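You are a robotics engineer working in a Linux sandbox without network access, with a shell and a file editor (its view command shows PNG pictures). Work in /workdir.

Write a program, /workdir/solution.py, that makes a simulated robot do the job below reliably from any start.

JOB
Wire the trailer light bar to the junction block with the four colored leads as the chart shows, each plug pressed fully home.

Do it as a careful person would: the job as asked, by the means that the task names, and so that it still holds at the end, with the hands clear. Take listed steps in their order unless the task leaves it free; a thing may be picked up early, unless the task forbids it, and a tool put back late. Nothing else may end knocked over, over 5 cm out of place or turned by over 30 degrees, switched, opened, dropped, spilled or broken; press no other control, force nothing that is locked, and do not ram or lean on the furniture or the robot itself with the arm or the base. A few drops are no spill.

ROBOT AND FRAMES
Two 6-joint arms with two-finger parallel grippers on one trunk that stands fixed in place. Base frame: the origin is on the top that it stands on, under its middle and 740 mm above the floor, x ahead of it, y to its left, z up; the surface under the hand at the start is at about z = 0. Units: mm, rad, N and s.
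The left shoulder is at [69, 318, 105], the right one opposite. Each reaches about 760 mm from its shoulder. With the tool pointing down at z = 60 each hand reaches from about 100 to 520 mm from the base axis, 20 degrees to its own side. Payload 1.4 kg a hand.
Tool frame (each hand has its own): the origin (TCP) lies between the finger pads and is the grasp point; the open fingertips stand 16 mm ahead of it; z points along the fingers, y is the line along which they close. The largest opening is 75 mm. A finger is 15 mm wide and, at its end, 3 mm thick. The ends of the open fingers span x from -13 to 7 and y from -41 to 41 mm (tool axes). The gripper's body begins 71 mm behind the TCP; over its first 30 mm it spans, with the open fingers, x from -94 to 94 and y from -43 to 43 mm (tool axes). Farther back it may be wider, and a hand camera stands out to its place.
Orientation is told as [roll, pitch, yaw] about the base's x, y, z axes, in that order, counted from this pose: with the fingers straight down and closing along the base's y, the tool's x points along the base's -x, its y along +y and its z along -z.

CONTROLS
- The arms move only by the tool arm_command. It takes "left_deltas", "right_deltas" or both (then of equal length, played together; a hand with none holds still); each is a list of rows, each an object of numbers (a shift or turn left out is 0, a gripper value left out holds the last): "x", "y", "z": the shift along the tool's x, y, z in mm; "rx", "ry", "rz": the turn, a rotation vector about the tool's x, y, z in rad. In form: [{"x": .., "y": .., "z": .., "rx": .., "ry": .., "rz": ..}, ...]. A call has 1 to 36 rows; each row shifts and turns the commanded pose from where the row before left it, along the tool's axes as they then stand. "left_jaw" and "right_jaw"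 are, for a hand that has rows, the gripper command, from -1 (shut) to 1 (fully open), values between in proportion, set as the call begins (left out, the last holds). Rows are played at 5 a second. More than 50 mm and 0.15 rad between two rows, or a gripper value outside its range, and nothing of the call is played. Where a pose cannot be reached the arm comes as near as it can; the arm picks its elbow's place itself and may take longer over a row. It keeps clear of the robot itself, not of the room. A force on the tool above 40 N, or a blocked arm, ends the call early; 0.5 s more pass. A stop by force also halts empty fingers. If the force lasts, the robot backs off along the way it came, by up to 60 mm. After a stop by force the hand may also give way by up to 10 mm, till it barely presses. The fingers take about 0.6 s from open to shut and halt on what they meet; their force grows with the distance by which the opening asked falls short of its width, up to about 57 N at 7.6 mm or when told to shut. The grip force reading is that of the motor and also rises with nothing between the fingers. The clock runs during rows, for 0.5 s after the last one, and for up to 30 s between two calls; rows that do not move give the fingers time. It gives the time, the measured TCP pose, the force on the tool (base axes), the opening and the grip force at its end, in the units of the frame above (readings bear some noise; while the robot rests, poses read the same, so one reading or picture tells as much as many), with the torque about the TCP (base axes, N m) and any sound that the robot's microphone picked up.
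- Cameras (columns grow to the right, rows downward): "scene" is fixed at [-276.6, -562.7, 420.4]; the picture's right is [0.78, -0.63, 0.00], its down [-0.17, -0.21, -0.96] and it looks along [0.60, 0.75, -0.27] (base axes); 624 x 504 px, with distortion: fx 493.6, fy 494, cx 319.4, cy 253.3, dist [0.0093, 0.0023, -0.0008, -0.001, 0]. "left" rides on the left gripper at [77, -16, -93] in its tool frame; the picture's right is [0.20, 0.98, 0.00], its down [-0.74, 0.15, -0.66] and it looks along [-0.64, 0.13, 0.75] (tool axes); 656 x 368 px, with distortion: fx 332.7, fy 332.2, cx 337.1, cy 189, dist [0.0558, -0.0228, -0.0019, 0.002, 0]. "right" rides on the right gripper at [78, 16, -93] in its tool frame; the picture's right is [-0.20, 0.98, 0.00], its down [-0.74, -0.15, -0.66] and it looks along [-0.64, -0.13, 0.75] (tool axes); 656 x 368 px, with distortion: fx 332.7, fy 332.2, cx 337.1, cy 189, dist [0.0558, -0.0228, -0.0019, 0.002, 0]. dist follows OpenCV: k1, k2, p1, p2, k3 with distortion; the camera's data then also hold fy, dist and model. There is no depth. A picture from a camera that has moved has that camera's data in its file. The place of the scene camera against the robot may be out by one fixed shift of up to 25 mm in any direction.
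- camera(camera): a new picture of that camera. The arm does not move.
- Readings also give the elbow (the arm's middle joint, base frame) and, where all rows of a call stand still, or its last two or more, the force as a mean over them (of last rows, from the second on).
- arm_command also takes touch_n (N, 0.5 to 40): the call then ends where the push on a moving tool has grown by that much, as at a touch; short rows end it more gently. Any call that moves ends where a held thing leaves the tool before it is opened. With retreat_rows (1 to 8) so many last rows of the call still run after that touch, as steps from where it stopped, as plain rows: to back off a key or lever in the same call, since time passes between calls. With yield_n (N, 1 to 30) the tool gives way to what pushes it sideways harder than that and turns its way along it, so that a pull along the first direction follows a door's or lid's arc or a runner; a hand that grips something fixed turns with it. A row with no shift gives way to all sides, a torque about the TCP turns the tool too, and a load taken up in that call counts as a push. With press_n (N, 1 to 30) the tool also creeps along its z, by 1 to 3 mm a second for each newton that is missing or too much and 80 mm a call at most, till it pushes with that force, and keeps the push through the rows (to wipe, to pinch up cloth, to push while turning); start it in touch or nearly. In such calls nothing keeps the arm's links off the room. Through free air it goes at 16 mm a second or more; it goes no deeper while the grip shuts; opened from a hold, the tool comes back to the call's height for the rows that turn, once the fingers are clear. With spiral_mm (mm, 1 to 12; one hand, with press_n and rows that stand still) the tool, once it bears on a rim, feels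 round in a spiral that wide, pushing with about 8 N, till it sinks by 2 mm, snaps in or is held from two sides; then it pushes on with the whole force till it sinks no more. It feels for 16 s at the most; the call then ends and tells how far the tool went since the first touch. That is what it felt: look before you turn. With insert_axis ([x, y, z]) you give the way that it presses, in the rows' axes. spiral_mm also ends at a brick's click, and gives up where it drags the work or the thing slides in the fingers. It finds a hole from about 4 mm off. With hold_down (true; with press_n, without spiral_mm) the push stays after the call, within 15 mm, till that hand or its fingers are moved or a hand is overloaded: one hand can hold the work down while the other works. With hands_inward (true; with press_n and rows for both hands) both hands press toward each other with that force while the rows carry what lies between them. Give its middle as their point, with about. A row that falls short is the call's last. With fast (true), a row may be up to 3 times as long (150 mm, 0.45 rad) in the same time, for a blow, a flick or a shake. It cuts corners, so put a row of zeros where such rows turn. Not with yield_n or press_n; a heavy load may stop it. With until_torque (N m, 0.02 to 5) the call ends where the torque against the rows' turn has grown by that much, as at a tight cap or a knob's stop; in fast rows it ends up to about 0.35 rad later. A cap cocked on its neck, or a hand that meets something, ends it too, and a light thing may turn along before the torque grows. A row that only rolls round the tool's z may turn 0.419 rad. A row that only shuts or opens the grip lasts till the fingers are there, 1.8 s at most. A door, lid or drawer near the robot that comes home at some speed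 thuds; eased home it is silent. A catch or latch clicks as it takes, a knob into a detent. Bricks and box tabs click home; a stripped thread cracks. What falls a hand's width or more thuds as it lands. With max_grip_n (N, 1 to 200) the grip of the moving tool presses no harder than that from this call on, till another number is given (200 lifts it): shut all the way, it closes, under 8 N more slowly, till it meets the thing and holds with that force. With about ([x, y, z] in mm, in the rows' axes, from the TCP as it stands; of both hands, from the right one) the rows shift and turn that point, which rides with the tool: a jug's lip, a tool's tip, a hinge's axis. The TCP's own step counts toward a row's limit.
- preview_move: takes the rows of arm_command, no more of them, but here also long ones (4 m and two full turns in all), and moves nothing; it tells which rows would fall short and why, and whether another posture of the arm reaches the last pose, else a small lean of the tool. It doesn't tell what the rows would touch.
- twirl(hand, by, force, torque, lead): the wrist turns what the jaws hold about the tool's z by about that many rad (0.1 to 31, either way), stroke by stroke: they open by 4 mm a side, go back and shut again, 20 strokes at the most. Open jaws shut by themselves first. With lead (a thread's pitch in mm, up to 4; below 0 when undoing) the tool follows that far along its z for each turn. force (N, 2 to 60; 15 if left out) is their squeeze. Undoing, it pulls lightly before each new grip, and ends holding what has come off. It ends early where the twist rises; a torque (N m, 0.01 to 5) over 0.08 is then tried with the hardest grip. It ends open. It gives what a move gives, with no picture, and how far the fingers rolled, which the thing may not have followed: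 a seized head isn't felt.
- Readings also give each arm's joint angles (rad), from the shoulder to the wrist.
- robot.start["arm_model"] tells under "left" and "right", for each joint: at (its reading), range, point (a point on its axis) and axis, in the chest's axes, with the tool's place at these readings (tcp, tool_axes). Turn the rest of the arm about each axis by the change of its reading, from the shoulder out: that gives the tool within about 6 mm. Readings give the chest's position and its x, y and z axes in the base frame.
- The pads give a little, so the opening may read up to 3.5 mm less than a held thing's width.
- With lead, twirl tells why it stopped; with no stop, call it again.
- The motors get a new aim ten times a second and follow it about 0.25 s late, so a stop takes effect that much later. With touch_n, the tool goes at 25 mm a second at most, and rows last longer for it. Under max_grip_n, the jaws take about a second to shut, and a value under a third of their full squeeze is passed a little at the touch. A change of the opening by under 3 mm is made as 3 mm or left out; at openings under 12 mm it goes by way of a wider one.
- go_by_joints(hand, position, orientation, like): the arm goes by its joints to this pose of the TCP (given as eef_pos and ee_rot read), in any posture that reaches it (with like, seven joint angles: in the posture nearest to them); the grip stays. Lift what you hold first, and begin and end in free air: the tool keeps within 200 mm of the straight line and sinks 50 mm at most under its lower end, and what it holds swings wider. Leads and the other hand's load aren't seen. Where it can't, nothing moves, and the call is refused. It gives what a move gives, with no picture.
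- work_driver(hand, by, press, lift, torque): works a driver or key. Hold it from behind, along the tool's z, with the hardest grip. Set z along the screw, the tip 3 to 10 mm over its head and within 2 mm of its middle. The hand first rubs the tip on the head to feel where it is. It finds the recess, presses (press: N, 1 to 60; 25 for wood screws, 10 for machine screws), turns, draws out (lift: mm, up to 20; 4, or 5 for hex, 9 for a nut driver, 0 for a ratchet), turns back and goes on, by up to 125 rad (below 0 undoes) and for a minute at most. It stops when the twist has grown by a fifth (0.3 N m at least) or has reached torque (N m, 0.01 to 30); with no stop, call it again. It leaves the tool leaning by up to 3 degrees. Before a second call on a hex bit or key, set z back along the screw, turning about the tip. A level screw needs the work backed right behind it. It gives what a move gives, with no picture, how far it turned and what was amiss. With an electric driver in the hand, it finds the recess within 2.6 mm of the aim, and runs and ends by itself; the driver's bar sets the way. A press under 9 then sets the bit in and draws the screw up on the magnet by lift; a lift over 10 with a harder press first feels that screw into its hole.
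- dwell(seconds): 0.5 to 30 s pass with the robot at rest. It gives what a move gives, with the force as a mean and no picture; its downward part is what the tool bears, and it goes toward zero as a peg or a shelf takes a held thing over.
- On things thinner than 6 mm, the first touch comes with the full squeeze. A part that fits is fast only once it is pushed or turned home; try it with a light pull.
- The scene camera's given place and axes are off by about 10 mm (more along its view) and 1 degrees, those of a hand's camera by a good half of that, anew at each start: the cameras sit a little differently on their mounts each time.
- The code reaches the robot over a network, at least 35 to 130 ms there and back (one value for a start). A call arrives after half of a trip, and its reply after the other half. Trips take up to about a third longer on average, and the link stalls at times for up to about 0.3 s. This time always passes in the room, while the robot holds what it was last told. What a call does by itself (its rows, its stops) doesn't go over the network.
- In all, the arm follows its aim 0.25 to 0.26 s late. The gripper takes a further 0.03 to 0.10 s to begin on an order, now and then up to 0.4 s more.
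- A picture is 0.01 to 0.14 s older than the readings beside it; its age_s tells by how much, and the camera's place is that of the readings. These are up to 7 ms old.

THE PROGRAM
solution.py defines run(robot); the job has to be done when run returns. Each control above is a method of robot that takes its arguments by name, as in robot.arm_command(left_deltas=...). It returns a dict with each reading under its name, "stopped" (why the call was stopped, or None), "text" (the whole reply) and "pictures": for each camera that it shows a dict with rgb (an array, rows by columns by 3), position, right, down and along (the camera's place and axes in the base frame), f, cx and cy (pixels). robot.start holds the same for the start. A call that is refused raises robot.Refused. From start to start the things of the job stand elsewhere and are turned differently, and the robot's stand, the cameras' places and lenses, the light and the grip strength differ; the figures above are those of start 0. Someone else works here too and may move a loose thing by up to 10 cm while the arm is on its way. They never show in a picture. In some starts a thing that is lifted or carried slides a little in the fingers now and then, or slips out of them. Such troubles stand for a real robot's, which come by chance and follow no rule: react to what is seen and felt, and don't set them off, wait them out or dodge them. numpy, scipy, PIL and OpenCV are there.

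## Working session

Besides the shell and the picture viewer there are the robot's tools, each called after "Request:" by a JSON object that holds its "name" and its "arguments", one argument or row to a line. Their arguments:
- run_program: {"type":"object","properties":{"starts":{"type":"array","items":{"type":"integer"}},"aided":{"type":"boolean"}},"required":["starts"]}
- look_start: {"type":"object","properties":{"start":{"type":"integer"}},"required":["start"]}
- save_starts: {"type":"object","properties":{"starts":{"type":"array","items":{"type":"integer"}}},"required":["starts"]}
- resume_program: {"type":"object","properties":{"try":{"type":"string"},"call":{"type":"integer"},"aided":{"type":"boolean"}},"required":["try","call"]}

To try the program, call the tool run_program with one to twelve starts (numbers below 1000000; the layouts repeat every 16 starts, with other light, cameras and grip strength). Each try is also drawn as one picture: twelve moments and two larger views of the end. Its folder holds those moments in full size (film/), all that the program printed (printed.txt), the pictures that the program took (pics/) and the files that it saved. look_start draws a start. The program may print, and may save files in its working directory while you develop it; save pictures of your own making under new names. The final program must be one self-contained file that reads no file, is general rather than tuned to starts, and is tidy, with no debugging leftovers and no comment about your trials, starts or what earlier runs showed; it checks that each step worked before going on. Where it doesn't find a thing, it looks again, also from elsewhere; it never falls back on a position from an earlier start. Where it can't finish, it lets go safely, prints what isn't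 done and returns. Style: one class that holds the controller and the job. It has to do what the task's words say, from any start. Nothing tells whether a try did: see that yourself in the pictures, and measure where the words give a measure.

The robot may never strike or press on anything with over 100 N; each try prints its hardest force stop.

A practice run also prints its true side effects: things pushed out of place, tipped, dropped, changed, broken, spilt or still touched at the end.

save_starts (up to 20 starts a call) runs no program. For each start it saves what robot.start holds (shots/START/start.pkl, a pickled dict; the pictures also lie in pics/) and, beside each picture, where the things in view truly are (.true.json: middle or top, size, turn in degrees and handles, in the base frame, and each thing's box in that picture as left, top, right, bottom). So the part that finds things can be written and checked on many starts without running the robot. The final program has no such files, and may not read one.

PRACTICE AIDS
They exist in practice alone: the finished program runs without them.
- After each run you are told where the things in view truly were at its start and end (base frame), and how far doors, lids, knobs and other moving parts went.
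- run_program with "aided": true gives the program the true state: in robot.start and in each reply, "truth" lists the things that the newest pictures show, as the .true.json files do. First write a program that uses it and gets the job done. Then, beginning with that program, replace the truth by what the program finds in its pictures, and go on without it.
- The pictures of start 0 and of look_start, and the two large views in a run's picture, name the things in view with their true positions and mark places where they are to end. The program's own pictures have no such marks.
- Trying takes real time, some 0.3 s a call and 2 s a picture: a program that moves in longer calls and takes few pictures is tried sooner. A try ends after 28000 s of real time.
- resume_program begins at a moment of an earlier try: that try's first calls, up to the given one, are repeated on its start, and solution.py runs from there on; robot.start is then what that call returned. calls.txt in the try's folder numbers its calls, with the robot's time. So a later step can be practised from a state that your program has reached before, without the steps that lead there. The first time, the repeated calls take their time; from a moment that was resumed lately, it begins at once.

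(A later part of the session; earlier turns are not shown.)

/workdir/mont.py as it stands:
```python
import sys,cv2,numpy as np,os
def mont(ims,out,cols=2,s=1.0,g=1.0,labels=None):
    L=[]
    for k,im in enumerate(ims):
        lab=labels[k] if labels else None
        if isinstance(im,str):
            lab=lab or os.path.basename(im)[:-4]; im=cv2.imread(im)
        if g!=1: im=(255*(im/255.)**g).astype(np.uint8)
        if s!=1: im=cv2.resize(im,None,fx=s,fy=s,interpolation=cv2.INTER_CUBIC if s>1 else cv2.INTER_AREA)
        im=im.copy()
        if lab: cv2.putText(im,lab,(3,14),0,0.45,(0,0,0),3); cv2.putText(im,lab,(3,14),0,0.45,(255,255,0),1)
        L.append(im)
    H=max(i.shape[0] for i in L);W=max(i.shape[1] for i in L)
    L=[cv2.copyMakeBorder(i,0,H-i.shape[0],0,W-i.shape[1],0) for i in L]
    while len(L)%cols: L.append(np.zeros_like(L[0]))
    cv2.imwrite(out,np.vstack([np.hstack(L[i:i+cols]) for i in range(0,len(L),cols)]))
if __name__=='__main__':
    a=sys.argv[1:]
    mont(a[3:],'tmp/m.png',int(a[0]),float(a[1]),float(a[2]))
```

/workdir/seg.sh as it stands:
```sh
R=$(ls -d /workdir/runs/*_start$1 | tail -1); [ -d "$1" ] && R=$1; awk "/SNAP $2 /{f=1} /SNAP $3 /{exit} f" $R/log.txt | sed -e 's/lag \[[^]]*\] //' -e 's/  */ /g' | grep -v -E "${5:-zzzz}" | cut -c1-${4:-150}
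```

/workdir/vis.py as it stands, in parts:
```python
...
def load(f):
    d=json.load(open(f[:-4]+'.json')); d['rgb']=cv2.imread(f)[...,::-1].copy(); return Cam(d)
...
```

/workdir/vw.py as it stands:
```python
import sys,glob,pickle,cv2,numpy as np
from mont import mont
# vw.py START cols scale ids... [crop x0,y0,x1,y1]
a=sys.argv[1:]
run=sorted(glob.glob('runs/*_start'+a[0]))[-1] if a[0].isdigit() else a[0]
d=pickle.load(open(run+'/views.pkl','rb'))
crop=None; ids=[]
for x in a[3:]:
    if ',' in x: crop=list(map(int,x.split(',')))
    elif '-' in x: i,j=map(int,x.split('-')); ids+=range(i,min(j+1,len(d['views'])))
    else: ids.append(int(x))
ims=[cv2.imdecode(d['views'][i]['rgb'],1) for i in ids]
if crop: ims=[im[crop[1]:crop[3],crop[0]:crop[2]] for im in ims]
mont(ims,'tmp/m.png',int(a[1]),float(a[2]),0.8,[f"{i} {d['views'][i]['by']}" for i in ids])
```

View /workdir/start0/pics/000_scene.png

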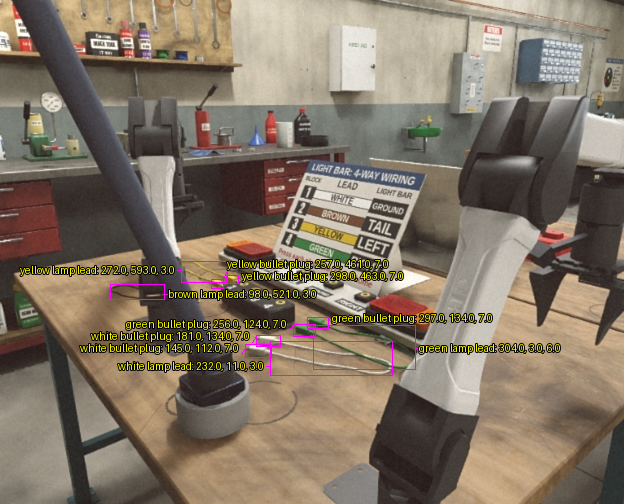

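```bash
cd /workdir; python sm.py 16 17 18 19 20 21 22 23 | cut -c1-200
```

```text
== 022_start16
#0 yellow LEFT: v7 pick(40,198 274d a61) piv OK
#3 yellow 3: v13 pick(25,119 241d a79) sq7>13.5 piv OK
#6 brown 2: v19 pick(-100,138 290d a61) piv OK
#9 brown TAIL: v25 pick(-143,113 198d a61) sq7>13.5 piv OK
#12 green RIGHT: v31 pick(-5,-149 105d a61) piv OK
#15 green 4: v37 pick(57,-130 99d a61) piv OK
#18 white GROUND: v43 pick(-115,-163 121d a61) piv fail fail !did not go into socket GROUND laid[ 20 -160 9] 240
#23 white GROUND: v50 pick(29,-155 280d a90) piv OK
#26 white 1: v56 pick(-32,-144 156d a70) sq13>15.4 !was not gripped squarely
#27 white 1: v59 pick(-28,-139 156d a70) sq13>14.8 !was not gripped squarely
#28 white 1: v62 pick(-26,-140 156d a70) sq7>13.5 piv!2.0 piv!2.1 !did not stand up
#32 white 1: v70 pick(-53,-186 144d a70) piv!2.0 piv!1.8 !did not stand up laid[ -80 -120 9] 100
#36 :
RESULT 7 7 2:b54/0 3:y54/0 4:g54/1 GROUND:w55/2 LEFT:y54/0 RIGHT:g54/1 TAIL:b54/1 t 804.1
#37 white 1: v80 pick(-65,-117 125d a61) piv!2.1 piv!1.9 !did not stand up laid[ -80 -120 9] 100
#41 white 1: v86 pick(-68,-116 124d a61) piv OK
#44 :
RESULT 8 8 1:w54/1 2:b54/0 3:y54/0 4:g54/1 GROUND:w55/3 LEFT:y54/0 RIGHT:g55/3 TAIL:b54/1 t 934.4
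real time 1677 calls 481 band [5.825 9.893 9.01  7.271 3.537 6.288]
== 022_start17
#0 yellow LEFT: v7 pick(47,162 270d a61) piv OK
#3 yellow 3: v13 pick(34,122 241d a79) piv OK
#6 brown 2: v19 pick(-72,172 303d a61) piv OK
#9 brown TAIL: v25 pick(31,110 204d a90) !the hand did not get down to the brown plug
#10 brown TAIL: v28 pick(7,109 101d a-101) !is out of reach
#11 brown TAIL: v30 pick(9,108 108d a-101) !is out of reach
#12 brown TAIL: v32 pick(9,109 107d a-101) !is out of reach
#13 green RIGHT: v34 pick(51,-181 75d a61) sq7>13.8 piv OK
#16 green 4: v40 pick(43,-123 116d a90) sq7>13.6 piv OK
#19 white GROUND: v46 pick(-111,-192 101d a79) piv!13.0 piv!11.6 !did not stand up laid[ -80 -120 9] 80
#23 white GROUND: v52 pick(-78,-116 92d a61) !the hand did not get down to the white plug
#24 white GROUND: v55 pick(-75,-115 92d a61) !the hand did not get down to the white plug
#25 white GROUND: v58 pick(-75,-113 93d a61) !the hand did not get down to the white plug
#26 white 1: v61 pick(-74,-113 94d a61) !the hand did not get down to the white plug
#27 white 1: v65 pick(-86,-108 282d a70) !the hand did not get down to the white plug
#28 white 1: v73 pick(-104,-124 125d a70) piv!1.1 piv!1.0 !did not stand up laid[-100 -80 9] 100
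#32 white 1: v79 pick(-99,-87 100d a61) piv OK
#35 : !socket 3 is empty again
RESULT 5 4 1:w54/0 2:b54/1 LEFT:y54/0 RIGHT:g54/1 t 745.6
#36 yellow 3: v93 pick(61,-21 220d a-90) [stop:force] sq7>13.8 laid[ 40 -140 9] 260 v96 pick(49,-116 216d a90) piv!13.2 piv!11.9 !did not stand up laid[-100 -40 9] 100
#41 yellow 3: v102 pick(-95,-44 109d a79) piv!10.7 piv!10.1 !did not stand up laid[-100 -40 9] 100
#45 yellow 3: v108 pick(-97,-43 105d a70) piv!12.1 piv!11.3 !did not stand up laid[-100 -40 9] 100
#49 yellow 3: v114 pick(-96,-42 102d a70) piv!16.6 piv!11.6 !did not stand up laid[-100 -40 9] 100
#53 brown TAIL: v120 pick(14,107 151d a-101) !a lead caught on the way
#54 brown TAIL: v122 pick(14,109 147d a-101) !the hand did not get down to the brown plug
#55 brown TAIL: v125 pick(9,110 138d a-90) !the hand did not get down to the brown plug
#56 brown TAIL: v128 pick(9,112 137d a-119) !the hand did not get down to the brown plug
#57 white GROUND: v131 pick(-12,-130 224d a90) sq7>13.8 [stop:left] !slipped out
#59 white GROUND: v145 pick(99,-102,32 287d a70) !was not gripped squarely
#60 white GROUND: v159 pick(102,-101,32 291d a61) !is not where it was
#61 white GROUND: v172 pick(100,37,33 89d a61) !was not gripped squarely
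#62 : !socket 4 is empty again
RESULT 4 4 1:w54/1 2:b54/1 LEFT:y54/1 RIGHT:g54/1 t 1462.5
#63 yellow 3: v179 pick(-101,-39 99d a61) sq7>13.3 piv!0.8 piv!1.0 !did not stand up laid[-100 -40 9] 100
#67 yellow 3: v185 pick(-97,-40 103d a70) piv!13.9 piv!13.8 !did not stand up laid[ 40 -140 9] 60
#71 yellow 3: v191 pick(45,-131 144d a90) sq7>13.8 piv!16.2 !does not sit well in the fingers laid[-100 -40 9] 100
#75 yellow 3: v197 pick(-89,-34 73d a61) sq7>13.6 piv!11.0 piv!10.8 !did not stand up laid[ 40 -140 9] 60
#79 brown TAIL: v203 pick(8,112 138d a90) !is out of reach
#80 brown TAIL: v205 pick(9,111 138d a-101) sq7>0.0 !was not gripped squarely
#81 brown TAIL: v209 pick(-63,118 166d a90) piv!13.6 piv!12.0 !did not stand up laid[-100 -60 9] 100
#85 brown TAIL: v215 pick(-83,-158 254d a90) !the hand did not get down to the brown plug
#86 green 4: v218 pick(-58,-148 124d a79) piv!7.1 piv!6.9 !did not stand up laid[-100 -60 9] 100
#90 green 4: v224 pick(-98,-64 113d a79) sq7>13.6 piv!12.2 piv!10.4 !did not stand up laid[-100 -60 9] 100
#94 green 4: v230 pick(-97,-67 112d a79) sq7>13.6 piv!11.3 piv!10.1 !did not stand up laid[-100 -60 9] 100
#98 green 4: v236 pick(-98,-63 110d a79) piv!13.2 piv!10.2 !did not stand up laid[-100 -60 9] 100
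#102 white GROUND: v253 pick(99,-99,32 81d a70) !the hand did not get down to the white plug
#103 white GROUND: v256 pick(-46,-112 176d a79) !the hand did not get down to the white plug
#104 white GROUND: v259 pick(-43,-113 174d a79) [stop:left] !slipped out
#106 white GROUND: v267 pick(-58,-116 134d a79) !the hand did not get down to the white plug
#107 :
RESULT 4 4 1:w54/0 2:b54/1 LEFT:y54/0 RIGHT:g55/3 t 2367.0
real time 3783 calls 935 band [ 6.202 10.396  9.955  6.38   6.144  8.162]
== 022_start18
#0 yellow LEFT: v7 pick(55,171 259d a61) piv OK
#3 yellow 3: v13 pick(23,121 237d a79) sq13>13.7 piv OK
#6 brown 2: v19 pick(-89,123 290d a61) piv OK
#9 brown TAIL: v25 pick(-41,118 182d a70) [stop:left] !slipped out
#11 brown TAIL: v31 pick(54,-101 201d a90) sq13>0.0 !was not gripped squarely
#12 brown TAIL: v34 pick(61,-102 219d a90) !a straight move is out of reach
#13 brown TAIL: v37 pick(61,-103 219d a90) !a straight move is out of reach
#14 green RIGHT: v40 pick(44,-180 100d a79) piv OK
#17 green 4: v46 pick(24,-122 121d a61) piv OK
#20 white GROUND: v52 pick(-85,-185 56d a61) piv OK
#23 white 1: v60 pick(54,-133 168d a90) piv OK
#26 :
RESULT 7 7 1:w54/0 2:b54/0 3:y54/1 4:g55/2 GROUND:w55/1 LEFT:y54/1 RIGHT:g54/1 t 638.7
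#27 brown TAIL: v70 pick(61,-97 215d a90) sq7>0.5 !was not gripped squarely
#28 brown TAIL: v74 pick(51,-87 196d a90) sq7>0.4 !was not gripped squarely
#29 brown TAIL: v77 pick(56,-97 208d a90) sq13>0.5 !was not gripped squarely
#30 brown TAIL: v80 pick(59,-102 214d a90) !the hand did not get down to the brown plug
#31 :
RESULT 7 7 1:w56/2 2:b54/0 3:y54/1 4:g55/4 GROUND:w56/3 LEFT:y54/1 RIGHT:g56/2 t 786.7
#32 brown TAIL: v98 pick(113,-94,33 257d a61) !the hand did not get down to the brown plug
#33 brown TAIL: v112 pick(127,-97,33 248d a79) !the hand did not get down to the brown plug
#34 brown TAIL: v126 pick(130,-96,33 252d a90) !the hand did not get down to the brown plug
#35 brown TAIL: !no brown plug was found within reach
#36 :
RESULT 7 7 1:w56/2 2:b54/0 3:y54/1 4:g55/2 GROUND:w56/4 LEFT:y54/1 RIGHT:g56/2 t 1018.3
real time 1701 calls 431 band [19.096 10.164 14.247 10.027 16.704 14.537]
== 022_start19
#0 yellow LEFT: v7 pick(44,173 264d a61) piv OK
#3 yellow 3: v13 pick(26,120 241d a79) sq7>13.5 piv OK
#6 brown 2: v19 pick(-99,188 246d a61) piv OK
#9 brown TAIL: v25 pick(-151,191 173d a61) piv OK
#12 green RIGHT: v31 pick(55,-192 86d a79) piv OK
#15 green 4: v37 pick(45,-149 123d a90) piv OK
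#18 white GROUND: v43 pick(-114,-198 115d a70) !no clear way for the arm
   x 2
#21 white GROUND: v46 pick(-114,-198 114d a70) !no clear way for the arm
#22 white 1: v47 pick(-114,-198 115d a70) !no clear way for the arm
#23 white 1: v48 pick(-114,-197 115d a70) !no clear way for the arm
#24 white 1: v49 pick(-113,-198 115d a70) !no clear way for the arm
#25 white 1: v50 pick(-113,-197 115d a70) !no clear way for the arm
#26 :
RESULT 6 6 2:b54/0 3:y54/1 4:g55/2 LEFT:y54/0 RIGHT:g54/0 TAIL:b54/0 t 450.3
#27 white GROUND: v55 pick(-113,-198 115d a70) piv OK
#30 white 1: v61 pick(-65,-135 182d a61) !the hand did not get down to the white plug
#31 white 1: v64 pick(-62,-134 183d a61) sq7>13.4 piv OK
#34 :
RESULT 8 8 1:w55/3 2:b54/0 3:y54/1 4:g55/1 GROUND:w54/0 LEFT:y54/0 RIGHT:g54/0 TAIL:b54/0 t 609.0
real time 1045 calls 303 band [6.091 9.447 8.904 7.726 6.898 5.556]
== 022_start20
#0 yellow LEFT: v7 pick(33,157 270d a61) piv OK
#3 yellow 3: !no yellow plug was found within reach
   x 3
#7 brown 2: v53 pick(-88,173 249d a61) piv OK
#10 brown TAIL: v59 pick(-54,107 350d a79) !a lead caught on the way
#11 brown TAIL: v61 pick(-55,106 172d a-101) !does not sit well in the fingers laid[-100 140 9] 180
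#13 brown TAIL: v66 pick(-107,139 169d a79) [stop:left] !slipped out
#15 brown TAIL: v72 pick(-62,-127 122d a90) sq7>13.7 [stop:left] !slipped out
#17 green RIGHT: v76 pick(31,-160 99d a61) piv OK
#20 green 4: !no green plug was found within reach
   x 3
#24 white GROUND: v124 pick(-105,-105 119d a79) !the hand did not get down to the white plug
#25 white GROUND: v127 pick(-113,-97 87d a61) !the hand did not get down to the white plug
#26 white GROUND: v130 pick(-113,-101 134d a61) !the hand did not get down to the white plug
#27 white GROUND: v133 pick(-119,-102 93d a61) piv fail OK
#31 white 1: v143 pick(-96,-140 170d a61) !the hand did not get down to the white plug
#32 white 1: v146 pick(-95,-143 174d a79) !the hand did not get down to the white plug
#33 white 1: v149 pick(-96,-144 180d a90) sq7>13.2 [stop:left] !slipped out
#35 white 1: v155 pick(-56,-128 146d a61) piv!1.8 piv!2.0 !did not stand up laid[-100 -80 9] 100
#39 :
RESULT 4 4 2:b54/0 GROUND:w54/0 LEFT:y54/1 RIGHT:g54/1 t 1115.4
#40 yellow 3: !no yellow plug was found within reach
   x 3
#44 brown TAIL: v205 pick(-83,-126 145d a61) sq13>15.6 !was not gripped squarely
#45 brown TAIL: v208 pick(-83,-135 155d a61) sq13>15.8 !was not gripped squarely
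#46 brown TAIL: v211 pick(-79,-142 159d a61) sq13>15.6 !was not gripped squarely
#47 brown TAIL: v214 pick(-79,-149 163d a61) [stop:left] !slipped out
#49 green 4: !no green plug was found within reach
   x 3
#53 white 1: v257 pick(-115,-109 125d a61) piv OK
#56 :
RESULT 5 5 1:w55/2 2:b54/0 GROUND:w54/0 LEFT:y54/1 RIGHT:g54/1 t 1746.5
#57 yellow 3: !no yellow plug was found within reach
   x 3
#61 brown TAIL: !no brown plug was found within reach
   x 3
#65 green 4: !no green plug was found within reach
   x 3
#69 :
RESULT 5 5 1:w55/2 2:b54/0 GROUND:w54/0 LEFT:y54/1 RIGHT:g54/1 t 2262.8
real time 2813 calls 780 band [ 7.546 10.402  9.545  9.519  8.337 10.211]
== 022_start21
#0 yellow LEFT: v7 pick(58,155 270d a61) sq7>13.9 [stop:left] !slipped out
#2 yellow LEFT: v11 pick(18,130 311d a79) sq7>13.5 piv!7.4 piv fail fail !did not go into socket LEFT laid[ 40 220 9] 100
#8 yellow LEFT: v19 pick(13,195 171d a90) sq7>13.5 piv!16.2 [stop:left] !slipped out
#11 yellow LEFT: v24 pick(-63,147 314d a70) sq13>14.2 [stop:left] !slipped out
#13 yellow 3: v30 pick(48,-52 105d a70) piv!12.4 piv!11.7 !did not stand up laid[ -80 -120 9] 100
#17 yellow 3: v37 pick(-80,-120 105d a79) piv OK
#20 brown 2: v43 pick(-161,171 280d a61) piv OK
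#23 brown TAIL: v49 pick(-96,146 161d a79) piv OK
#26 green RIGHT: v55 pick(25,-167 72d a61) piv OK
#29 green 4: !no green plug was found within reach
   x 3
#33 white GROUND: v106 pick(-142,-131 87d a61) piv fail OK
#37 white 1: v113 pick(-74,-137 178d a61) !the hand did not get down to the white plug
#38 white 1: v116 pick(-73,-140 182d a90) piv OK
#41 :
RESULT 6 6 1:w54/1 2:b54/1 3:y54/0 GROUND:w54/0 RIGHT:g54/0 TAIL:b55/3 t 1229.0
#42 yellow LEFT: v126 pick(-57,-117 123d a61) [stop:left] !slipped out
#44 yellow LEFT: v132 pick(-44,-125 118d a70) sq7>13.5 [stop:left] !slipped out
#46 yellow LEFT: v138 pick(-44,-120 114d a61) sq7>13.5 piv!1.2 piv!1.4 !did not stand up laid[ -80 -120 9] 100
#50 yellow LEFT: v144 pick(-83,-118 108d a61) [stop:left] !slipped out
#52 green 4: !no green plug was found within reach
   x 3
#56 :
RESULT 6 6 1:w54/1 2:b54/1 3:y54/1 GROUND:w54/0 RIGHT:g54/0 TAIL:b55/3 t 1621.3
#57 yellow LEFT: v196 pick(-40,-119 110d a61) sq7>13.5 [stop:left] !slipped out
#59 yellow LEFT: v202 pick(-43,-120 106d a61) sq7>13.5 piv!1.3 piv!1.3 !did not stand up laid[ -80 -120 9] 100
#63 yellow LEFT: v208 pick(-86,-116 106d a61) sq7>13.5 [stop:left] !slipped out
#65 yellow LEFT: v214 pick(-45,-121 110d a61) sq7>13.5 piv!11.1 piv!9.9 !did not stand up laid[ -80 -120 9] 100
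#69 green 4: !no green plug was found within reach
   x 1
#71 green 4: v242 pick(75,-181 98d a79) !is out of reach
#72 green 4: v244 pick(75,-180 102d a61) !is out of reach
#73 :
RESULT 6 6 1:w54/1 2:b54/1 3:y54/1 GROUND:w54/0 RIGHT:g54/0 TAIL:b55/3 t 2003.6
real time 2663 calls 876 band [ 3.    10.6   11.663  8.238  9.237  7.449]
== 022_start22
#0 yellow LEFT: v7 pick(48,194 264d a79) piv OK
#3 yellow 3: v13 pick(1,139 229d a79) piv OK
#6 brown 2: v19 pick(-89,201 277d a61) piv OK
#9 brown TAIL: v28 pick(-49,105 172d a-101) !is out of reach
#10 brown TAIL: v34 pick(-51,104 197d a90) !is out of reach
#11 brown TAIL: v41 pick(-49,105 172d a-90) !is out of reach
#12 brown TAIL: v47 pick(-52,105 194d a61) !a lead caught on the way
#13 green RIGHT: v49 pick(36,-222 83d a61) sq7>13.4 piv OK
#16 green 4: v55 pick(-46,-166 110d a61) !the hand did not get down to the green plug
#17 green 4: v58 pick(-45,-162 110d a90) [stop:left] !slipped out
#19 green 4: v64 pick(-27,-126 122d a90) piv OK
#22 white GROUND: v70 pick(-74,-185 152d a70) !the hand did not get down to the white plug
#23 white GROUND: v73 pick(-79,-182 153d a61) !the hand did not get down to the white plug
#24 white GROUND: v76 pick(-80,-181 153d a90) piv OK
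#27 white 1: v82 pick(-70,-135 161d a61) piv OK
#30 :
RESULT 7 7 1:w54/1 2:b54/0 3:y54/0 4:g54/1 GROUND:w54/0 LEFT:y54/0 RIGHT:g54/0 t 709.0
#31 brown TAIL: v95 pick(-46,102 2d a79) !is out of reach
#32 brown TAIL: v101 pick(-53,104 181d a-101) !is out of reach
#33 brown TAIL: !no brown plug was found within reach
#34 brown TAIL: v118 pick(-47,102 2d a79) !is out of reach
#35 :
RESULT 7 7 1:w54/1 2:b54/0 3:y54/0 4:g54/1 GROUND:w54/0 LEFT:y54/0 RIGHT:g54/0 t 843.9
#36 brown TAIL: v129 pick(-50,104 174d a-101) !is out of reach
#37 brown TAIL: v135 pick(-51,105 196d a61) !is out of reach
#38 brown TAIL: v142 pick(-48,101 153d a-90) !is not where it was
#39 brown TAIL: !no brown plug was found within reach
#40 :
RESULT 7 7 1:w54/1 2:b54/0 3:y54/0 4:g54/1 GROUND:w54/0 LEFT:y54/0 RIGHT:g54/0 t 1001.4
real time 1326 calls 385 band [ 4.164  6.806 13.54   6.705 10.452  4.992]
== 022_start23
#0 yellow LEFT: v7 pick(-65,155 275d a61) piv OK
#3 yellow 3: v13 pick(-0,139 226d a79) piv OK
#6 brown 2: v19 pick(-147,162 84d a-101) piv OK
#9 brown TAIL: v26 pick(-95,125 175d a70) piv OK
#12 green RIGHT: v32 pick(59,-181 103d a61) piv OK
#15 green 4: v38 pick(51,-138 119d a90) piv OK
#18 white GROUND: v44 pick(-84,-148 79d a61) piv OK
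#21 white 1: v50 pick(-32,-120 173d a79) piv!0.9 [stop:left] !slipped out
#24 white 1: v55 pick(-274,-129 276d a61) !is not where it was
#25 white 1: v57 pick(-24,-127 310d a-101) sq7>13.5 [stop:left] !slipped out
#27 white 1: v70 pick(99,33,33 268d a79) !is not where it was
#28 :
RESULT 7 7 2:b54/1 3:y54/1 4:g54/1 GROUND:w54/0 LEFT:y54/1 RIGHT:g54/0 TAIL:b54/1 t 681.9
#29 white 1: v86 pick(102,-106,33 268d a61) !was not gripped squarely
#30 white 1: v99 pick(100,26,33 90d a61) !was not gripped squarely
#31 white 1: v103 pick(-40,-122 132d a70) sq7>13.5 [stop:left] !slipped out
#33 white 1: v107 pick(-276,-131 280d a79) !is not where it was
#34 :
RESULT 7 7 2:b54/1 3:y54/1 4:g54/1 GROUND:w54/0 LEFT:y54/1 RIGHT:g54/0 TAIL:b54/1 t 896.8
#35 white 1: v114 pick(-326,-43 101d a61) [reach] !the arm was stopped on its way
#36 white 1: v115 pick(-43,-117 141d a79) sq13>16.4 !was not gripped squarely
#37 white 1: v118 pick(-42,-125 137d a70) sq13>14.3 [stop:left] !slipped out
#39 white 1: v131 pick(95,-31,33 88d a79) !is not where it was
#40 :
RESULT 7 7 2:b54/1 3:y54/1 4:g54/1 GROUND:w54/0 LEFT:y54/1 RIGHT:g54/0 TAIL:b54/1 t 1097.3
real time 1542 calls 429 band [ 7.634 10.076  8.171  6.812  8.932  8.635]
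```

```bash
cd /workdir; python pv.py 16 17 18 19 20 21 22 23
```

```text
16 #1 ye   13.5 v10 a57 c(1,12) true(0,14)+4 -> +216.9 v11 a23 c(-7,14) true(-6,15)+1 o12.9 [-0.5, 7.6, 1.7]
16 #4 ye s 13.5 v16 a81 c(4,14) true(5,12)-1 -> +216.4 v17 a20 c(-7,18) true(-6,18)+1 o12.9 [-0.1, 6.2, 4.7]
16 #7 br   13.5 v22 a55 c(1,13) true(2,16)+6 -> +217.1 v23 a21 c(-7,16) true(-6,17)+2 o12.9 [-1.4, 6.7, 1.9]
16 #10 br s 13.5 v28 a60 c(4,15) true(3,17)+3 -> +217.5 v29 a20 c(-6,18) true(-6,20)+2 o12.9 [-1.3, 6.6, 5.4]
16 #13 gr   13.5 v34 a56 c(2,13) true(1,16)+6 -> -217.2 v35 a22 c(-7,15) true(-6,17)+1 o12.9 [-0.2, -6.6, 3.6]
16 #16 gr   13.5 v40 a54 c(4,14) true(6,17)+7 -> -216.6 v41 a23 c(-7,16) true(-7,19)+2 o12.9 [-1.1, -4.7, 4.7]
16 #19 wh   13.5 v46 a60 c(1,12) true(-2,15)+1 -> -216.3 v47 a25 c(-8,14) true(-8,16)+2 o12.9 [0.6, -7.2, 2.9]
16 #24 wh   13.5 v53 a80 c(8,14) true(6,14)-2 -> -218.6 v54 a35 c(-9,17) true(-9,19)+10 o12.5 [-0.4, -6.1, 5.0]
16 #29 wh s 13.5 v65 a62 c(12,13) true(10,14)+7 -> -217.2 v66 a36 c(-11,16) true(-11,18)+4 o12.0 [0.3, -6.0, 3.9]
16 #33 wh   13.9 v73 a57 c(-2,10) true(-6,11)+2 -> -215.7 v74 a38 c(-12,14) true(-11,16)+3 o12.9 [-0.8, -5.0, 2.3]
16 #38 wh   13.5 v83 a58 c(-3,9) true(-5,12)+2 -> -216. v84 a39 c(-13,13) true(-11,12)+5 o12.9 [-0.4, -6.6, 1.4]
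16 #42 wh   13.5 v89 a57 c(-1,11) true(-4,12)+0 -> -215.3 v90 a34 c(-11,14) true(-10,15)+3 o12.9 [0.0, -6.8, 2.8]
17 #1 ye   13.6 v10 a48 c(2,10) true(1,14)+13 -> +252.8 v11 a28 c(-9,15) true(-9,14)+2 o13.1 [-0.8, 7.3, 3.6]
17 #4 ye   13.8 v16 a78 c(3,13) true(4,12)+1 -> +252. v17 a21 c(-7,17) true(-6,16)+1 o13.1 [-0.3, 7.9, 6.0]
17 #7 br   13.6 v22 a61 c(-1,13) true(1,14)+0 -> +253. v23 a27 c(-9,15) true(-9,14)+2 o13.1 [-0.6, 6.7, 3.5]
17 #14 gr s 13.8 v37 a70 c(-1,16) true(-2,23)-8 -> -253.6 v38 a26 c(-9,19) true(-8,21)+2 o12.9 [0.0, -5.2, 5.3]
17 #17 gr s 13.6 v43 a87 c(8,11) true(11,11)+3 -> -253.8 v44 a26 c(-9,18) true(-8,18)+1 o13.1 [-0.1, -7.7, 5.3]
17 #20 wh   13.6 v49 a79 c(4,12) true(4,15)-1 -> -256.1 v50 a47 c(-4,12) true(-2,15)+14 o13.1 [-0.4, -7.3, 1.6]
17 #29 wh   13.8 v76 a61 c(6,3) true(10,3)+9 -> -252.7 v77 a29 c(-10,4) true(-5,-1)-5 o13.1 [0.4, -4.7, 2.3]
17 #33 wh   13.6 v82 a48 c(2,8) true(0,13)+7 -> -295.4 v83 a22 c(-8,15) true(-6,13)+0 o13.1 [-1.6, -7.2, 3.1]
17 #38 ye   13.8 v99 a75 c(2,4) true(6,7)+0 -> -254.9 v100 a64 c(-4,13) true(-1,13)+2 o13.1 [-0.3, -7.2, 2.0]
17 #42 ye   13.6 v105 a83 c(2,12) true(5,10)+5 -> -254.5 v106 a59 c(-7,15) true(-5,14)+3 o13.1 [-0.6, -6.3, 1.8]
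17 #46 ye   13.6 v111 a76 c(0,12) true(3,11)+5 -> -254.6 v112 a59 c(-9,16) true(-3,13)+8 o13.1 [0.0, -6.6, 0.9]
17 #50 ye   13.6 v117 a75 c(-0,12) true(2,10)+5 -> -255.9 v118 a67 c(-0,11) true(1,11)+5 o13.1 [-0.2, -6.2, 0.5]
17 #58 wh s 13.8 v134 a93 c(6,16) true(5,19)-3 -> -255.3 SLIP 15
17 #64 ye s 13.3 v182 a63 c(-6,15) true(-7,18)-1 -> -253.4 v183 a41 c(-15,9) true(-14,11)+14 o13.1 [-0.7, -8.1, 5.7]
17 #68 ye   13.6 v188 a77 c(-0,11) true(2,11)+3 -> -256.6 v189 a46 c(-5,9) true(-1,10)+38 o13.1 [0.6, -6.8, 1.4]
17 #72 ye s 13.8 v194 a100 c(0,16) true(10,17)-9 -> -259. v195 a93 c(-8,12) true(5,11)+24 o13.1 [0.8, -6.7, -0.8]
17 #76 ye s 13.6 v200 a64 c(-6,11) true(-2,11)+1 -> -255.4 v201 a50 c(-10,9) true(-5,9)+24 o13.1 [-0.7, -7.6, 1.9]
17 #82 br   13.3 v212 a83 c(5,15) true(12,14)-4 -> -256.4 v213 a75 c(-7,18) true(-1,12)+26 o13.1 [0.0, -6.8, 0.0]
17 #87 gr   13.6 v221 a71 c(3,14) true(2,16)-1 -> -255.3 v222 a42 c(-10,12) true(-8,11)+16 o13.1 [0.1, -6.6, 2.1]
17 #91 gr s 13.6 v227 a79 c(4,12) true(5,12)+1 -> -255.9 v228 a60 c(-4,14) true(-2,14)-2 o13.1 [-0.7, -7.6, 3.0]
17 #95 gr s 13.6 v233 a80 c(4,12) true(5,12)+0 -> -256.2 v234 a60 c(-5,15) true(-3,13)-3 o13.1 [0.5, -6.0, 2.8]
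17 #99 gr   14.0 v239 a77 c(3,12) true(5,12)+0 -> -255.7 v240 a60 c(-4,13) true(-0,12)+0 o13.1 [-0.4, -7.8, 2.1]
17 #105 wh   13.8 v262 a90 c(8,12) true(9,11)+1 -> -255.6 SLIP 15
18 #1 ye   13.5 v10 a88 c(1,11) true(4,11)+3 -> +274.8 v11 a34 c(-11,13) true(-10,12)+1 o13.0 [-1.9, 7.0, 3.9]
18 #4 ye s 13.7 v16 a81 c(2,13) true(3,12)-2 -> +273.5 v17 a24 c(-8,18) true(-7,18)+0 o13.0 [0.3, 5.7, 2.5]
18 #7 br   13.5 v22 a64 c(-2,15) true(1,15)-3 -> +273.7 v23 a24 c(-8,16) true(-7,15)+1 o13.0 [-1.2, 5.2, 3.7]
18 #10 br   13.5 v28 a82 c(5,15) true(6,14)-4 -> -232.1 SLIP 15
18 #15 gr   13.5 v43 a79 c(5,12) true(6,14)-1 -> -232.8 v44 a25 c(-9,18) true(-8,19)+2 o13.0 [-1.6, -4.0, 4.3]
18 #18 gr   13.5 v49 a64 c(2,17) true(2,17)-3 -> -232.4 v50 a20 c(-7,19) true(-6,20)+1 o13.0 [0.0, -7.8, 5.6]
18 #21 wh   13.5 v55 a69 c(-2,15) true(0,16)-8 -> -234.3 v56 a22 c(-8,15) true(-7,17)+2 o13.0 [-1.5, -4.8, 2.9]
18 #24 wh   13.5 v63 a82 c(6,6) true(12,4)-14 -> -234.6 v64 a21 c(-8,14) true(-6,13)+0 o13.1 [-0.4, -4.9, 3.2]
19 #1 ye   13.5 v10 a82 c(2,12) true(4,12)-4 -> +223.8 v11 a24 c(-8,15) true(-6,15)+1 o13.0 [-1.6, 5.2, 2.0]
19 #4 ye s 13.5 v16 a82 c(4,15) true(6,13)-2 -> +222.5 v17 a21 c(-7,18) true(-6,20)+1 o12.9 [-1.2, 5.3, 6.6]
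19 #7 br   13.5 v22 a63 c(1,14) true(1,16)-1 -> +224.1 v23 a22 c(-7,16) true(-6,17)+1 o13.0 [-0.2, 5.4, 2.2]
19 #10 br   13.5 v28 a63 c(1,14) true(0,14)-3 -> +224.2 v29 a28 c(-9,18) true(-8,18)+2 o12.9 [-0.2, 5.4, 2.0]
19 #13 gr   13.5 v34 a77 c(5,13) true(7,14)+1 -> -225. v35 a27 c(-9,18) true(-8,20)+1 o12.9 [-1.3, -4.6, 3.7]
19 #16 gr   13.7 v40 a74 c(8,6) true(11,7)-3 -> -224.9 v41 a18 c(-6,14) true(-4,14)+1 o13.0 [-1.2, -5.4, 1.1]
19 #28 wh   13.5 v58 a63 c(2,13) true(2,17)+6 -> -224.7 v59 a27 c(-9,17) true(-7,18)+2 o13.0 [-1.0, -5.2, 2.0]
19 #32 wh s 13.4 v67 a64 c(-4,13) true(-6,17)-2 -> -224. v68 a31 c(-10,16) true(-9,18)+4 o12.7 [-1.3, -5.6, 2.1]
20 #1 ye   13.4 v10 a50 c(1,10) true(1,15)+10 -> +221.9 v11 a29 c(-9,15) true(-7,15)+2 o13.0 [-0.2, 7.8, 2.3]
20 #8 br   13.4 v56 a66 c(1,15) true(2,16)-6 -> +221.6 v57 a22 c(-7,17) true(-6,17)+1 o13.0 [-2.1, 7.9, 2.2]
20 #14 br   13.4 v69 a84 c(3,13) true(5,12)-5 -> -224.6 SLIP 15
20 #16 br s 13.7 v75 a80 c(5,13) true(4,13)-1 -> -228.1 SLIP 15
20 #18 gr   13.4 v79 a52 c(3,12) true(2,17)+9 -> -221.9 v80 a24 c(-8,17) true(-7,19)+1 o13.0 [-1.1, -6.6, 3.4]
20 #28 wh   13.4 v136 a50 c(0,10) true(-1,15)+11 -> -222. v137 a32 c(-10,14) true(-10,15)+2 o13.0 [-0.3, -6.4, 1.2]
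20 #34 wh s 13.2 v152 a81 c(5,10) true(8,17)+9 -> -221.2 SLIP 15
20 #36 wh   13.7 v158 a66 c(-2,14) true(-3,14)-6 -> -221.4 v159 a36 c(-11,16) true(-10,17)+3 o12.5 [-0.4, -5.8, 0.9]
20 #48 br   13.4 v217 a73 c(4,17) true(3,16)-1 -> -224.1 SLIP 15
20 #54 wh   13.4 v260 a69 c(2,15) true(3,14)+6 -> -221.4 v261 a34 c(-11,16) true(-11,18)+3 o12.7 [-0.7, -8.2, 3.7]
21 #1 ye s 13.9 v10 a73 c(1,17) true(1,21)-11 -> +236.2 SLIP 15
21 #3 ye s 13.5 v14 a103 c(8,17) true(10,18)-12 -> +236.9 v15 a38 c(-10,12) true(-10,14)+45 o12.9 [0.6, 7.1, 3.0]
21 #9 ye s 13.5 v22 a85 c(4,11) true(12,15)+6 -> +233.6 v23 a91 c(0,23) true(4,22)-39 o13.5 [-1.3, 8.5, 4.1]
21 #12 ye s 14.2 v27 a90 c(4,13) true(3,17)+0 -> -237.4 SLIP 13
21 #14 ye   13.5 v33 a64 c(1,13) true(3,13)+6 -> -234.1 v34 a60 c(-8,14) true(-3,13)+8 o12.9 [-1.5, -7.5, 1.8]
21 #18 ye   13.5 v40 a75 c(3,11) true(4,12)-1 -> -233.8 v41 a26 c(-9,16) true(-7,16)+1 o12.9 [-0.9, -6.6, 3.4]
21 #21 br   13.5 v46 a60 c(2,13) true(2,16)+2 -> +233. v47 a27 c(-9,16) true(-8,16)+2 o12.9 [0.5, 6.8, 2.4]
21 #24 br   13.5 v52 a79 c(2,13) true(4,12)-1 -> -234.5 v53 a29 c(-10,17) true(-9,16)+2 o12.9 [0.2, -7.2, 2.4]
21 #27 gr   13.5 v58 a52 c(2,11) true(1,15)+9 -> -233.9 v59 a31 c(-10,14) true(-9,15)+2 o12.9 [0.8, -7.2, 4.0]
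21 #34 wh   13.5 v109 a56 c(1,13) true(1,15)+6 -> -233.1 v110 a27 c(-9,16) true(-9,16)+2 o12.9 [-0.3, -6.5, 1.7]
21 #39 wh   13.5 v119 a92 c(2,11) true(10,9)-12 -> -233.1 v120 a26 c(-8,18) true(-8,20)+1 o12.9 [-0.2, -5.6, 3.0]
21 #43 ye   13.9 v129 a57 c(2,13) true(1,14)+4 -> -237.6 SLIP 15
21 #45 ye s 13.5 v135 a65 c(2,14) true(3,14)+6 -> -236.7 SLIP 15
21 #47 ye s 13.5 v141 a60 c(0,12) true(-0,14)+2 -> -233.4 v142 a36 c(-12,15) true(-10,16)+2 o12.5 [0.1, -5.5, 1.5]
21 #51 ye   13.9 v147 a60 c(2,13) true(2,15)+2 -> -236.5 SLIP 14
21 #58 ye s 13.5 v199 a59 c(0,12) true(-1,13)+3 -> -238.6 SLIP 15
21 #60 ye s 13.5 v205 a61 c(-1,12) true(-1,14)+2 -> -233. v206 a36 c(-12,16) true(-10,16)+2 o12.9 [0.1, -4.2, 0.0]
21 #64 ye s 13.5 v211 a61 c(2,13) true(2,14)+2 -> -238.1 SLIP 15
21 #66 ye s 13.5 v217 a60 c(-1,11) true(-2,13)+2 -> -234. v218 a47 c(-3,12) true(-2,13)+4 o12.9 [-1.3, -6.8, 1.6]
22 #1 ye   13.4 v10 a79 c(2,12) true(3,12)-1 -> +213.3 v11 a35 c(-12,16) true(-10,15)+2 o12.8 [-1.7, 5.6, 2.4]
22 #4 ye   13.4 v16 a80 c(5,14) true(7,12)-1 -> +213.3 v17 a21 c(-7,18) true(-6,18)+0 o12.8 [-1.4, 6.5, 4.5]
22 #7 br   13.4 v22 a59 c(2,13) true(2,14)+2 -> +213.5 v23 a23 c(-8,17) true(-6,16)+0 o13.1 [-1.4, 6.2, 1.8]
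22 #14 gr s 13.4 v52 a52 c(2,13) true(2,18)+9 -> -213.2 v53 a30 c(-10,17) true(-9,20)+3 o12.8 [0.1, -6.7, 3.7]
22 #18 gr   13.4 v61 a77 c(5,13) true(6,14)-1 -> -218.3 SLIP 15
22 #20 gr   13.4 v67 a86 c(5,12) true(8,10)+3 -> -213. v68 a21 c(-7,17) true(-7,18)+1 o13.1 [0.0, -4.9, 2.6]
22 #25 wh   14.1 v79 a80 c(2,8) true(9,12)+10 -> -213.2 v80 a32 c(-10,16) true(-10,18)+4 o12.8 [-1.2, -4.7, 1.5]
22 #28 wh   13.4 v85 a54 c(9,16) true(6,18)+6 -> -213.6 v86 a19 c(-6,19) true(-7,22)+1 o12.8 [-1.2, -6.9, 4.4]
23 #1 ye   13.5 v10 a52 c(1,10) true(-0,14)+10 -> +243.4 v11 a31 c(-10,15) true(-10,14)+0 o13.0 [-0.8, 7.6, 3.0]
23 #4 ye   13.5 v16 a68 c(6,10) true(6,11)+2 -> +243.5 v17 a29 c(-10,18) true(-8,17)+0 o13.0 [-2.1, 6.8, 1.7]
23 #7 br   13.5 v22 a73 c(2,18) true(3,17)-2 -> +244.5 v23 a29 c(-10,20) true(-9,18)+1 o12.7 [1.6, 6.1, 3.8]
23 #10 br   13.5 v29 a55 c(4,10) true(2,14)+6 -> +243.4 v30 a29 c(-10,19) true(-9,18)+2 o12.7 [-0.2, 5.6, 2.4]
23 #13 gr   13.5 v35 a55 c(4,13) true(2,17)+6 -> -245.6 v36 a23 c(-8,18) true(-7,18)+2 o13.0 [-0.9, -5.0, 5.3]
23 #16 gr   13.5 v41 a91 c(5,10) true(7,10)-1 -> -244.2 v42 a20 c(-7,18) true(-6,17)+1 o13.0 [-0.3, -5.5, 2.6]
23 #19 wh   13.5 v47 a53 c(2,11) true(1,15)+9 -> -245.5 v48 a29 c(-10,17) true(-8,15)+0 o13.0 [0.4, -6.7, 3.6]
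23 #22 wh   14.0 v53 a78 c(-8,10) true(-7,11)-1 -> -244.8 v54 a43 c(-13,10) true(-12,9)+7 o13.0 [-0.3, -3.8, 0.7]
23 #26 wh s 13.5 v60 a87 c(3,18) true(6,18)-8 -> -244.4 SLIP 15
23 #32 wh s 13.5 v106 a67 c(3,14) true(4,15)+4 -> -247.1 SLIP 15
23 #38 wh s 14.3 v121 a66 c(-0,12) true(1,12)+5 -> -240.9 SLIP 14
```

```bash
cd /workdir; ls runs/022_start16 runs/022_start16/film | head -40; python vw.py 20 3 0.75 2 7 8 13-18
```

```text
runs/022_start16:
calls.txt
film
film.png
log.txt
pics
printed.txt
solution.py
views.pkl

runs/022_start16/film:
00_0s.png
01_50s.png
02_85s.png
03_126s.png
04_178s.png
05_245s.png
06_303s.png
07_423s.png
08_579s.png
09_715s.png
10_839s.png
11_941s.png
```

View /workdir/tmp/m.png

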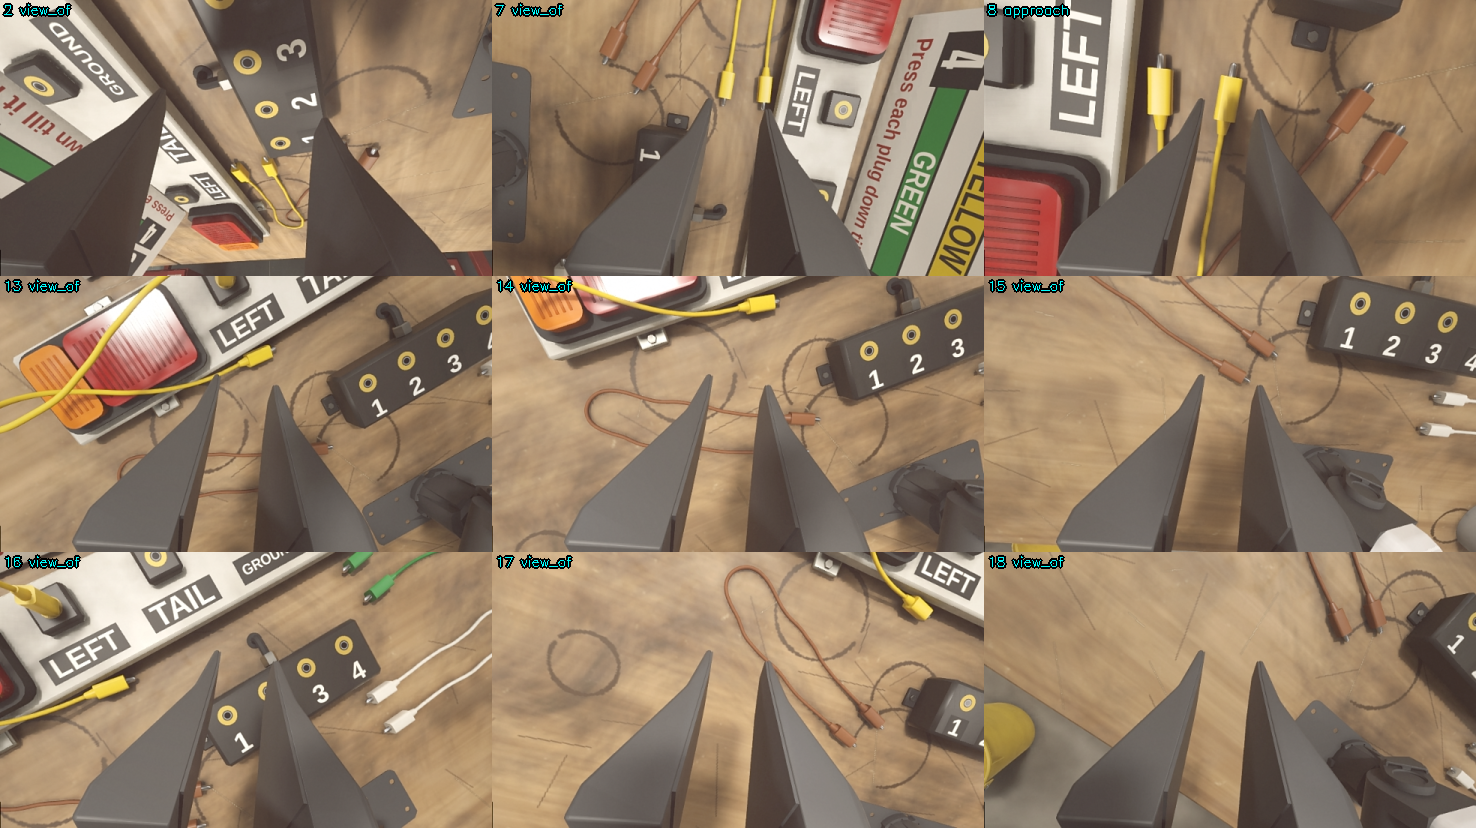

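```bash
cd /workdir; sh seg.sh 22 16 17 190; sh seg.sh 22 22 23 190; sh seg.sh 21 37 38 190;  sh seg.sh 19 30 31 190; sh seg.sh 20 24 25 190
```

```text
SNAP 16 call 228 connect ['green', '4']
 . 17 travel<view_of t 422.1 p [204.6 57.2 165. ] F [1.2, -2.9, 0.9] o 25.0 0.0 
 LOOK 55 view_of
PICK green [ -46. -166. 7.] 110 cost 2.0 angle 61 lean 0
 . 13 travel<approach t 429.6 p [204.3 95.3 71.3] F [-1.6, 2.4, -0.1] o 25.0 0.0 
 LOOK 56 approach
 find 56 green [(0.9, [-46, -164, 7], 110)] truth [([-46, -165, 7], 89), ([158, -149, 54], 1)]
 . 2 approach<pick t 430.9 p [205.1 98.4 43.3] F [-0.4, 0.0, 0.4] o 25.0 0.1 
 LOOK 57 approach
 find 57 green [(0.85, [-47, -164, 7], 110)] truth [([-46, -165, 7], 89), ([158, -149, 54], 1)]
 . 1 pick<pick t 432.1 p [203. 98.3 36.9] F [1.5, -0.8, 2.8] o 25.0 0.2 
 . 4 pick<pick t 433.5 p [207.1 105.5 30.3] F [2.0, -0.5, 6.1] o 24.6 0.1 
TROUBLE the hand did not get down to the green plug
 . 2 unload<let_go t 434.5 p [209. 106.9 31.5] F [-0.3, 0.3, 0.1] o 25.0 0.0 
 . 1 grip<let_go t 435.7 p [208.8 106.8 31.4] F [-0.4, 0.7, 0.5] o 25.0 0.0 
SNAP 22 call 298 connect ['white', 'GROUND']
 . 15 travel<view_of t 545.6 p [160. 106.9 167.1] F [0.8, -0.6, 1.1] o 25.0 0.1 
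 LOOK 70 view_of
PICK white [ -74. -185. 7.] 152 cost 1.74 angle 70 lean 17
 . 20 travel<approach t 556.9 p [175. 76.8 75. ] F [-0.4, -0.3, 0.1] o 25.0 0.1 
 LOOK 71 approach
 find 71 white [(0.88, [-50, -170, 6], 135), (0.88, [-74, -182, 7], 153)] truth [([-74, -183, 7], 90), ([-51, -171, 7], 90)]
 . 4 approach<pick t 559.6 p [180.9 85.5 45.2] F [-0.1, -0.1, 1.1] o 25.0 0.1 
 LOOK 72 approach
 find 72 white [(0.79, [-76, -183, 7], 152)] truth [([-74, -183, 7], 90), ([-51, -171, 7], 90)]
 . 1 pick<pick t 561.3 p [178.1 85. 37.7] F [2.1, -0.9, 1.3] o 25.0 0.3 
 . 4 pick<pick t 562.7 p [175. 84.1 30.9] F [0.4, -1.2, 7.7] o 25.0 0.0 
TROUBLE the hand did not get down to the white plug
 . 1 unload<let_go t 563.5 p [174.1 84.4 32.7] F [0.5, 0.5, -0.1] o 25.0 0.0 
 . 1 grip<let_go t 564.7 p [174.1 84. 32.7] F [0.0, 0.4, 0.5] o 25.0 0.1 
SNAP 37 call 654 connect ['white', '1']
 . 17 travel<view_of t 1132.3 p [174. 137.4 179.8] F [2.2, 0.8, 0.9] o 25.1 0.1 
 LOOK 113 view_of
PICK white [ -74. -137. 7.] 178 cost 2.0 angle 61 lean 0
 . 14 travel<approach t 1141.1 p [199.6 138.6 69.8] F [-0.3, 0.0, 1.1] o 25.1 0.1 
 LOOK 114 approach
 find 114 white [(0.91, [-74, -136, 8], 179)] truth [([-73, -136, 9], 83)]
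 . 5 approach<pick t 1143.2 p [198.1 132.3 43.3] F [-0.1, -0.3, 1.2] o 25.1 0.1 
 LOOK 115 approach
 find 115 white [(0.86, [-72, -135, 7], 178)] truth [([-73, -136, 9], 83)]
 . 5 pick<pick t 1145.4 p [202.4 138.7 34.2] F [-1.7, 0.1, 0.5] o 25.1 0.0 
 . 4 pick<pick t 1146.9 p [198.4 134.7 30.1] F [0.7, -1.9, 8.1] o 24.8 0.0 
TROUBLE the hand did not get down to the white plug
 . 2 unload<let_go t 1147.9 p [196.3 133.2 31.2] F [0.2, -0.4, 0.1] o 25.1 0.1 
 . 1 grip<let_go t 1149.1 p [196.4 133.2 31.2] F [-0.3, 0.5, 0.7] o 25.1 0.0 
SNAP 30 call 315 connect ['white', '1']
 . 17 travel<view_of t 510.1 p [227.2 133.6 168.2] F [3.6, 0.2, 1.1] o 25.0 0.1 
 LOOK 61 view_of
PICK white [ -65. -135. 7.] 182 cost 0.3 angle 61 lean 9
 . 9 travel<approach t 515.9 p [201.7 132.8 72.8] F [-0.2, 0.0, 0.9] o 25.0 0.5 
 LOOK 62 approach
 find 62 white [(0.88, [-64, -133, 7], 184)] truth [([-63, -132, 7], 89)]
 . 2 approach<pick t 518.3 p [202.1 134.9 45.3] F [0.7, -0.6, 3.0] o 25.0 0.0 
 LOOK 63 approach
 find 63 white [(0.9, [-64, -133, 7], 183)] truth [([-62, -132, 7], 90)]
 . 1 pick<pick t 519.5 p [201.6 134.3 40.8] F [-1.1, 0.1, 3.2] o 25.0 0.0 
 . 4 pick<pick t 520.9 p [200.5 133.5 27.8] F [0.5, -0.6, 5.7] o 25.0 0.1 
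TROUBLE the hand did not get down to the white plug
 . 1 unload<let_go t 521.6 p [200. 133.1 29.4] F [-0.5, 0.0, 2.9] o 25.0 0.1 
 . 1 grip<let_go t 522.8 p [200.1 133.1 29.3] F [-0.2, 0.7, 1.6] o 25.0 0.1 
SNAP 24 call 379 connect ['white', 'GROUND']
 . 6 travel<view_of t 716.0 p [198.4 397.8 184.6] F [-0.5, 0.1, 0.6] o 25.0 0.1 
 LOOK 122 view_of
 . 3 travel<view_of t 720.0 p [127.4 436.3 180. ] F [1.5, -0.4, 0.8] o 25.0 0.0 
 LOOK 123 view_of
 . 9 travel<view_of t 725.6 p [276.6 275.2 181.2] F [-0.4, 2.1, -0.7] o 25.0 0.0 
 LOOK 124 view_of
PICK white [-105. -105. 7.] 119 cost 0.84 angle 79 lean 0
 . 18 travel<approach t 731.4 p [153.1 161.4 68.4] F [0.2, 0.2, 0.9] o 25.0 0.0 
 LOOK 125 approach
 find 125 white [(0.76, [-104, -105, 8], 102)] truth [([-118, -102, 7], 90), ([-102, -104, 7], 90)]
 . 2 approach<pick t 734.8 p [154.4 161.6 42. ] F [-1.3, 2.5, 0.2] o 25.0 0.1 
 LOOK 126 approach
 find 126 white [(0.77, [-104, -105, 7], 104)] truth [([-118, -102, 7], 90), ([-102, -104, 7], 90)]
 . 1 pick<pick t 737.5 p [154.7 161.4 35.1] F [-0.1, 0.1, 0.8] o 25.0 0.0 
 . 3 pick<pick t 738.7 p [154.8 160.2 33.4] F [2.5, -2.2, 14.3] o 25.0 0.0 
TROUBLE the hand did not get down to the white plug
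 . 2 unload<let_go t 739.7 p [154.5 161.2 35.1] F [-0.8, 0.7, 0.5] o 25.0 0.0 
 . 1 grip<let_go t 740.9 p [154.5 161.2 35.1] F [-0.5, 1.3, 0.7] o 25.0 0.0 
```

```bash
cd /workdir; python - <<'E'
import pickle,cv2,numpy as np,glob
from mont import mont
ims=[];lab=[]
for s,ids in ((22,(55,57,70,72)),(21,(113,115)),(19,(61,63)),(20,(124,126,143,145))):
    d=pickle.load(open(f'runs/022_start{s}/views.pkl','rb'))
    for i in ids: ims.append(cv2.imdecode(d['views'][i]['rgb'],1)); lab.append(f'{s}:{i}')
mont(ims,'tmp/m.png',4,0.62,0.8,lab)
E
```

```text
(no output)
```

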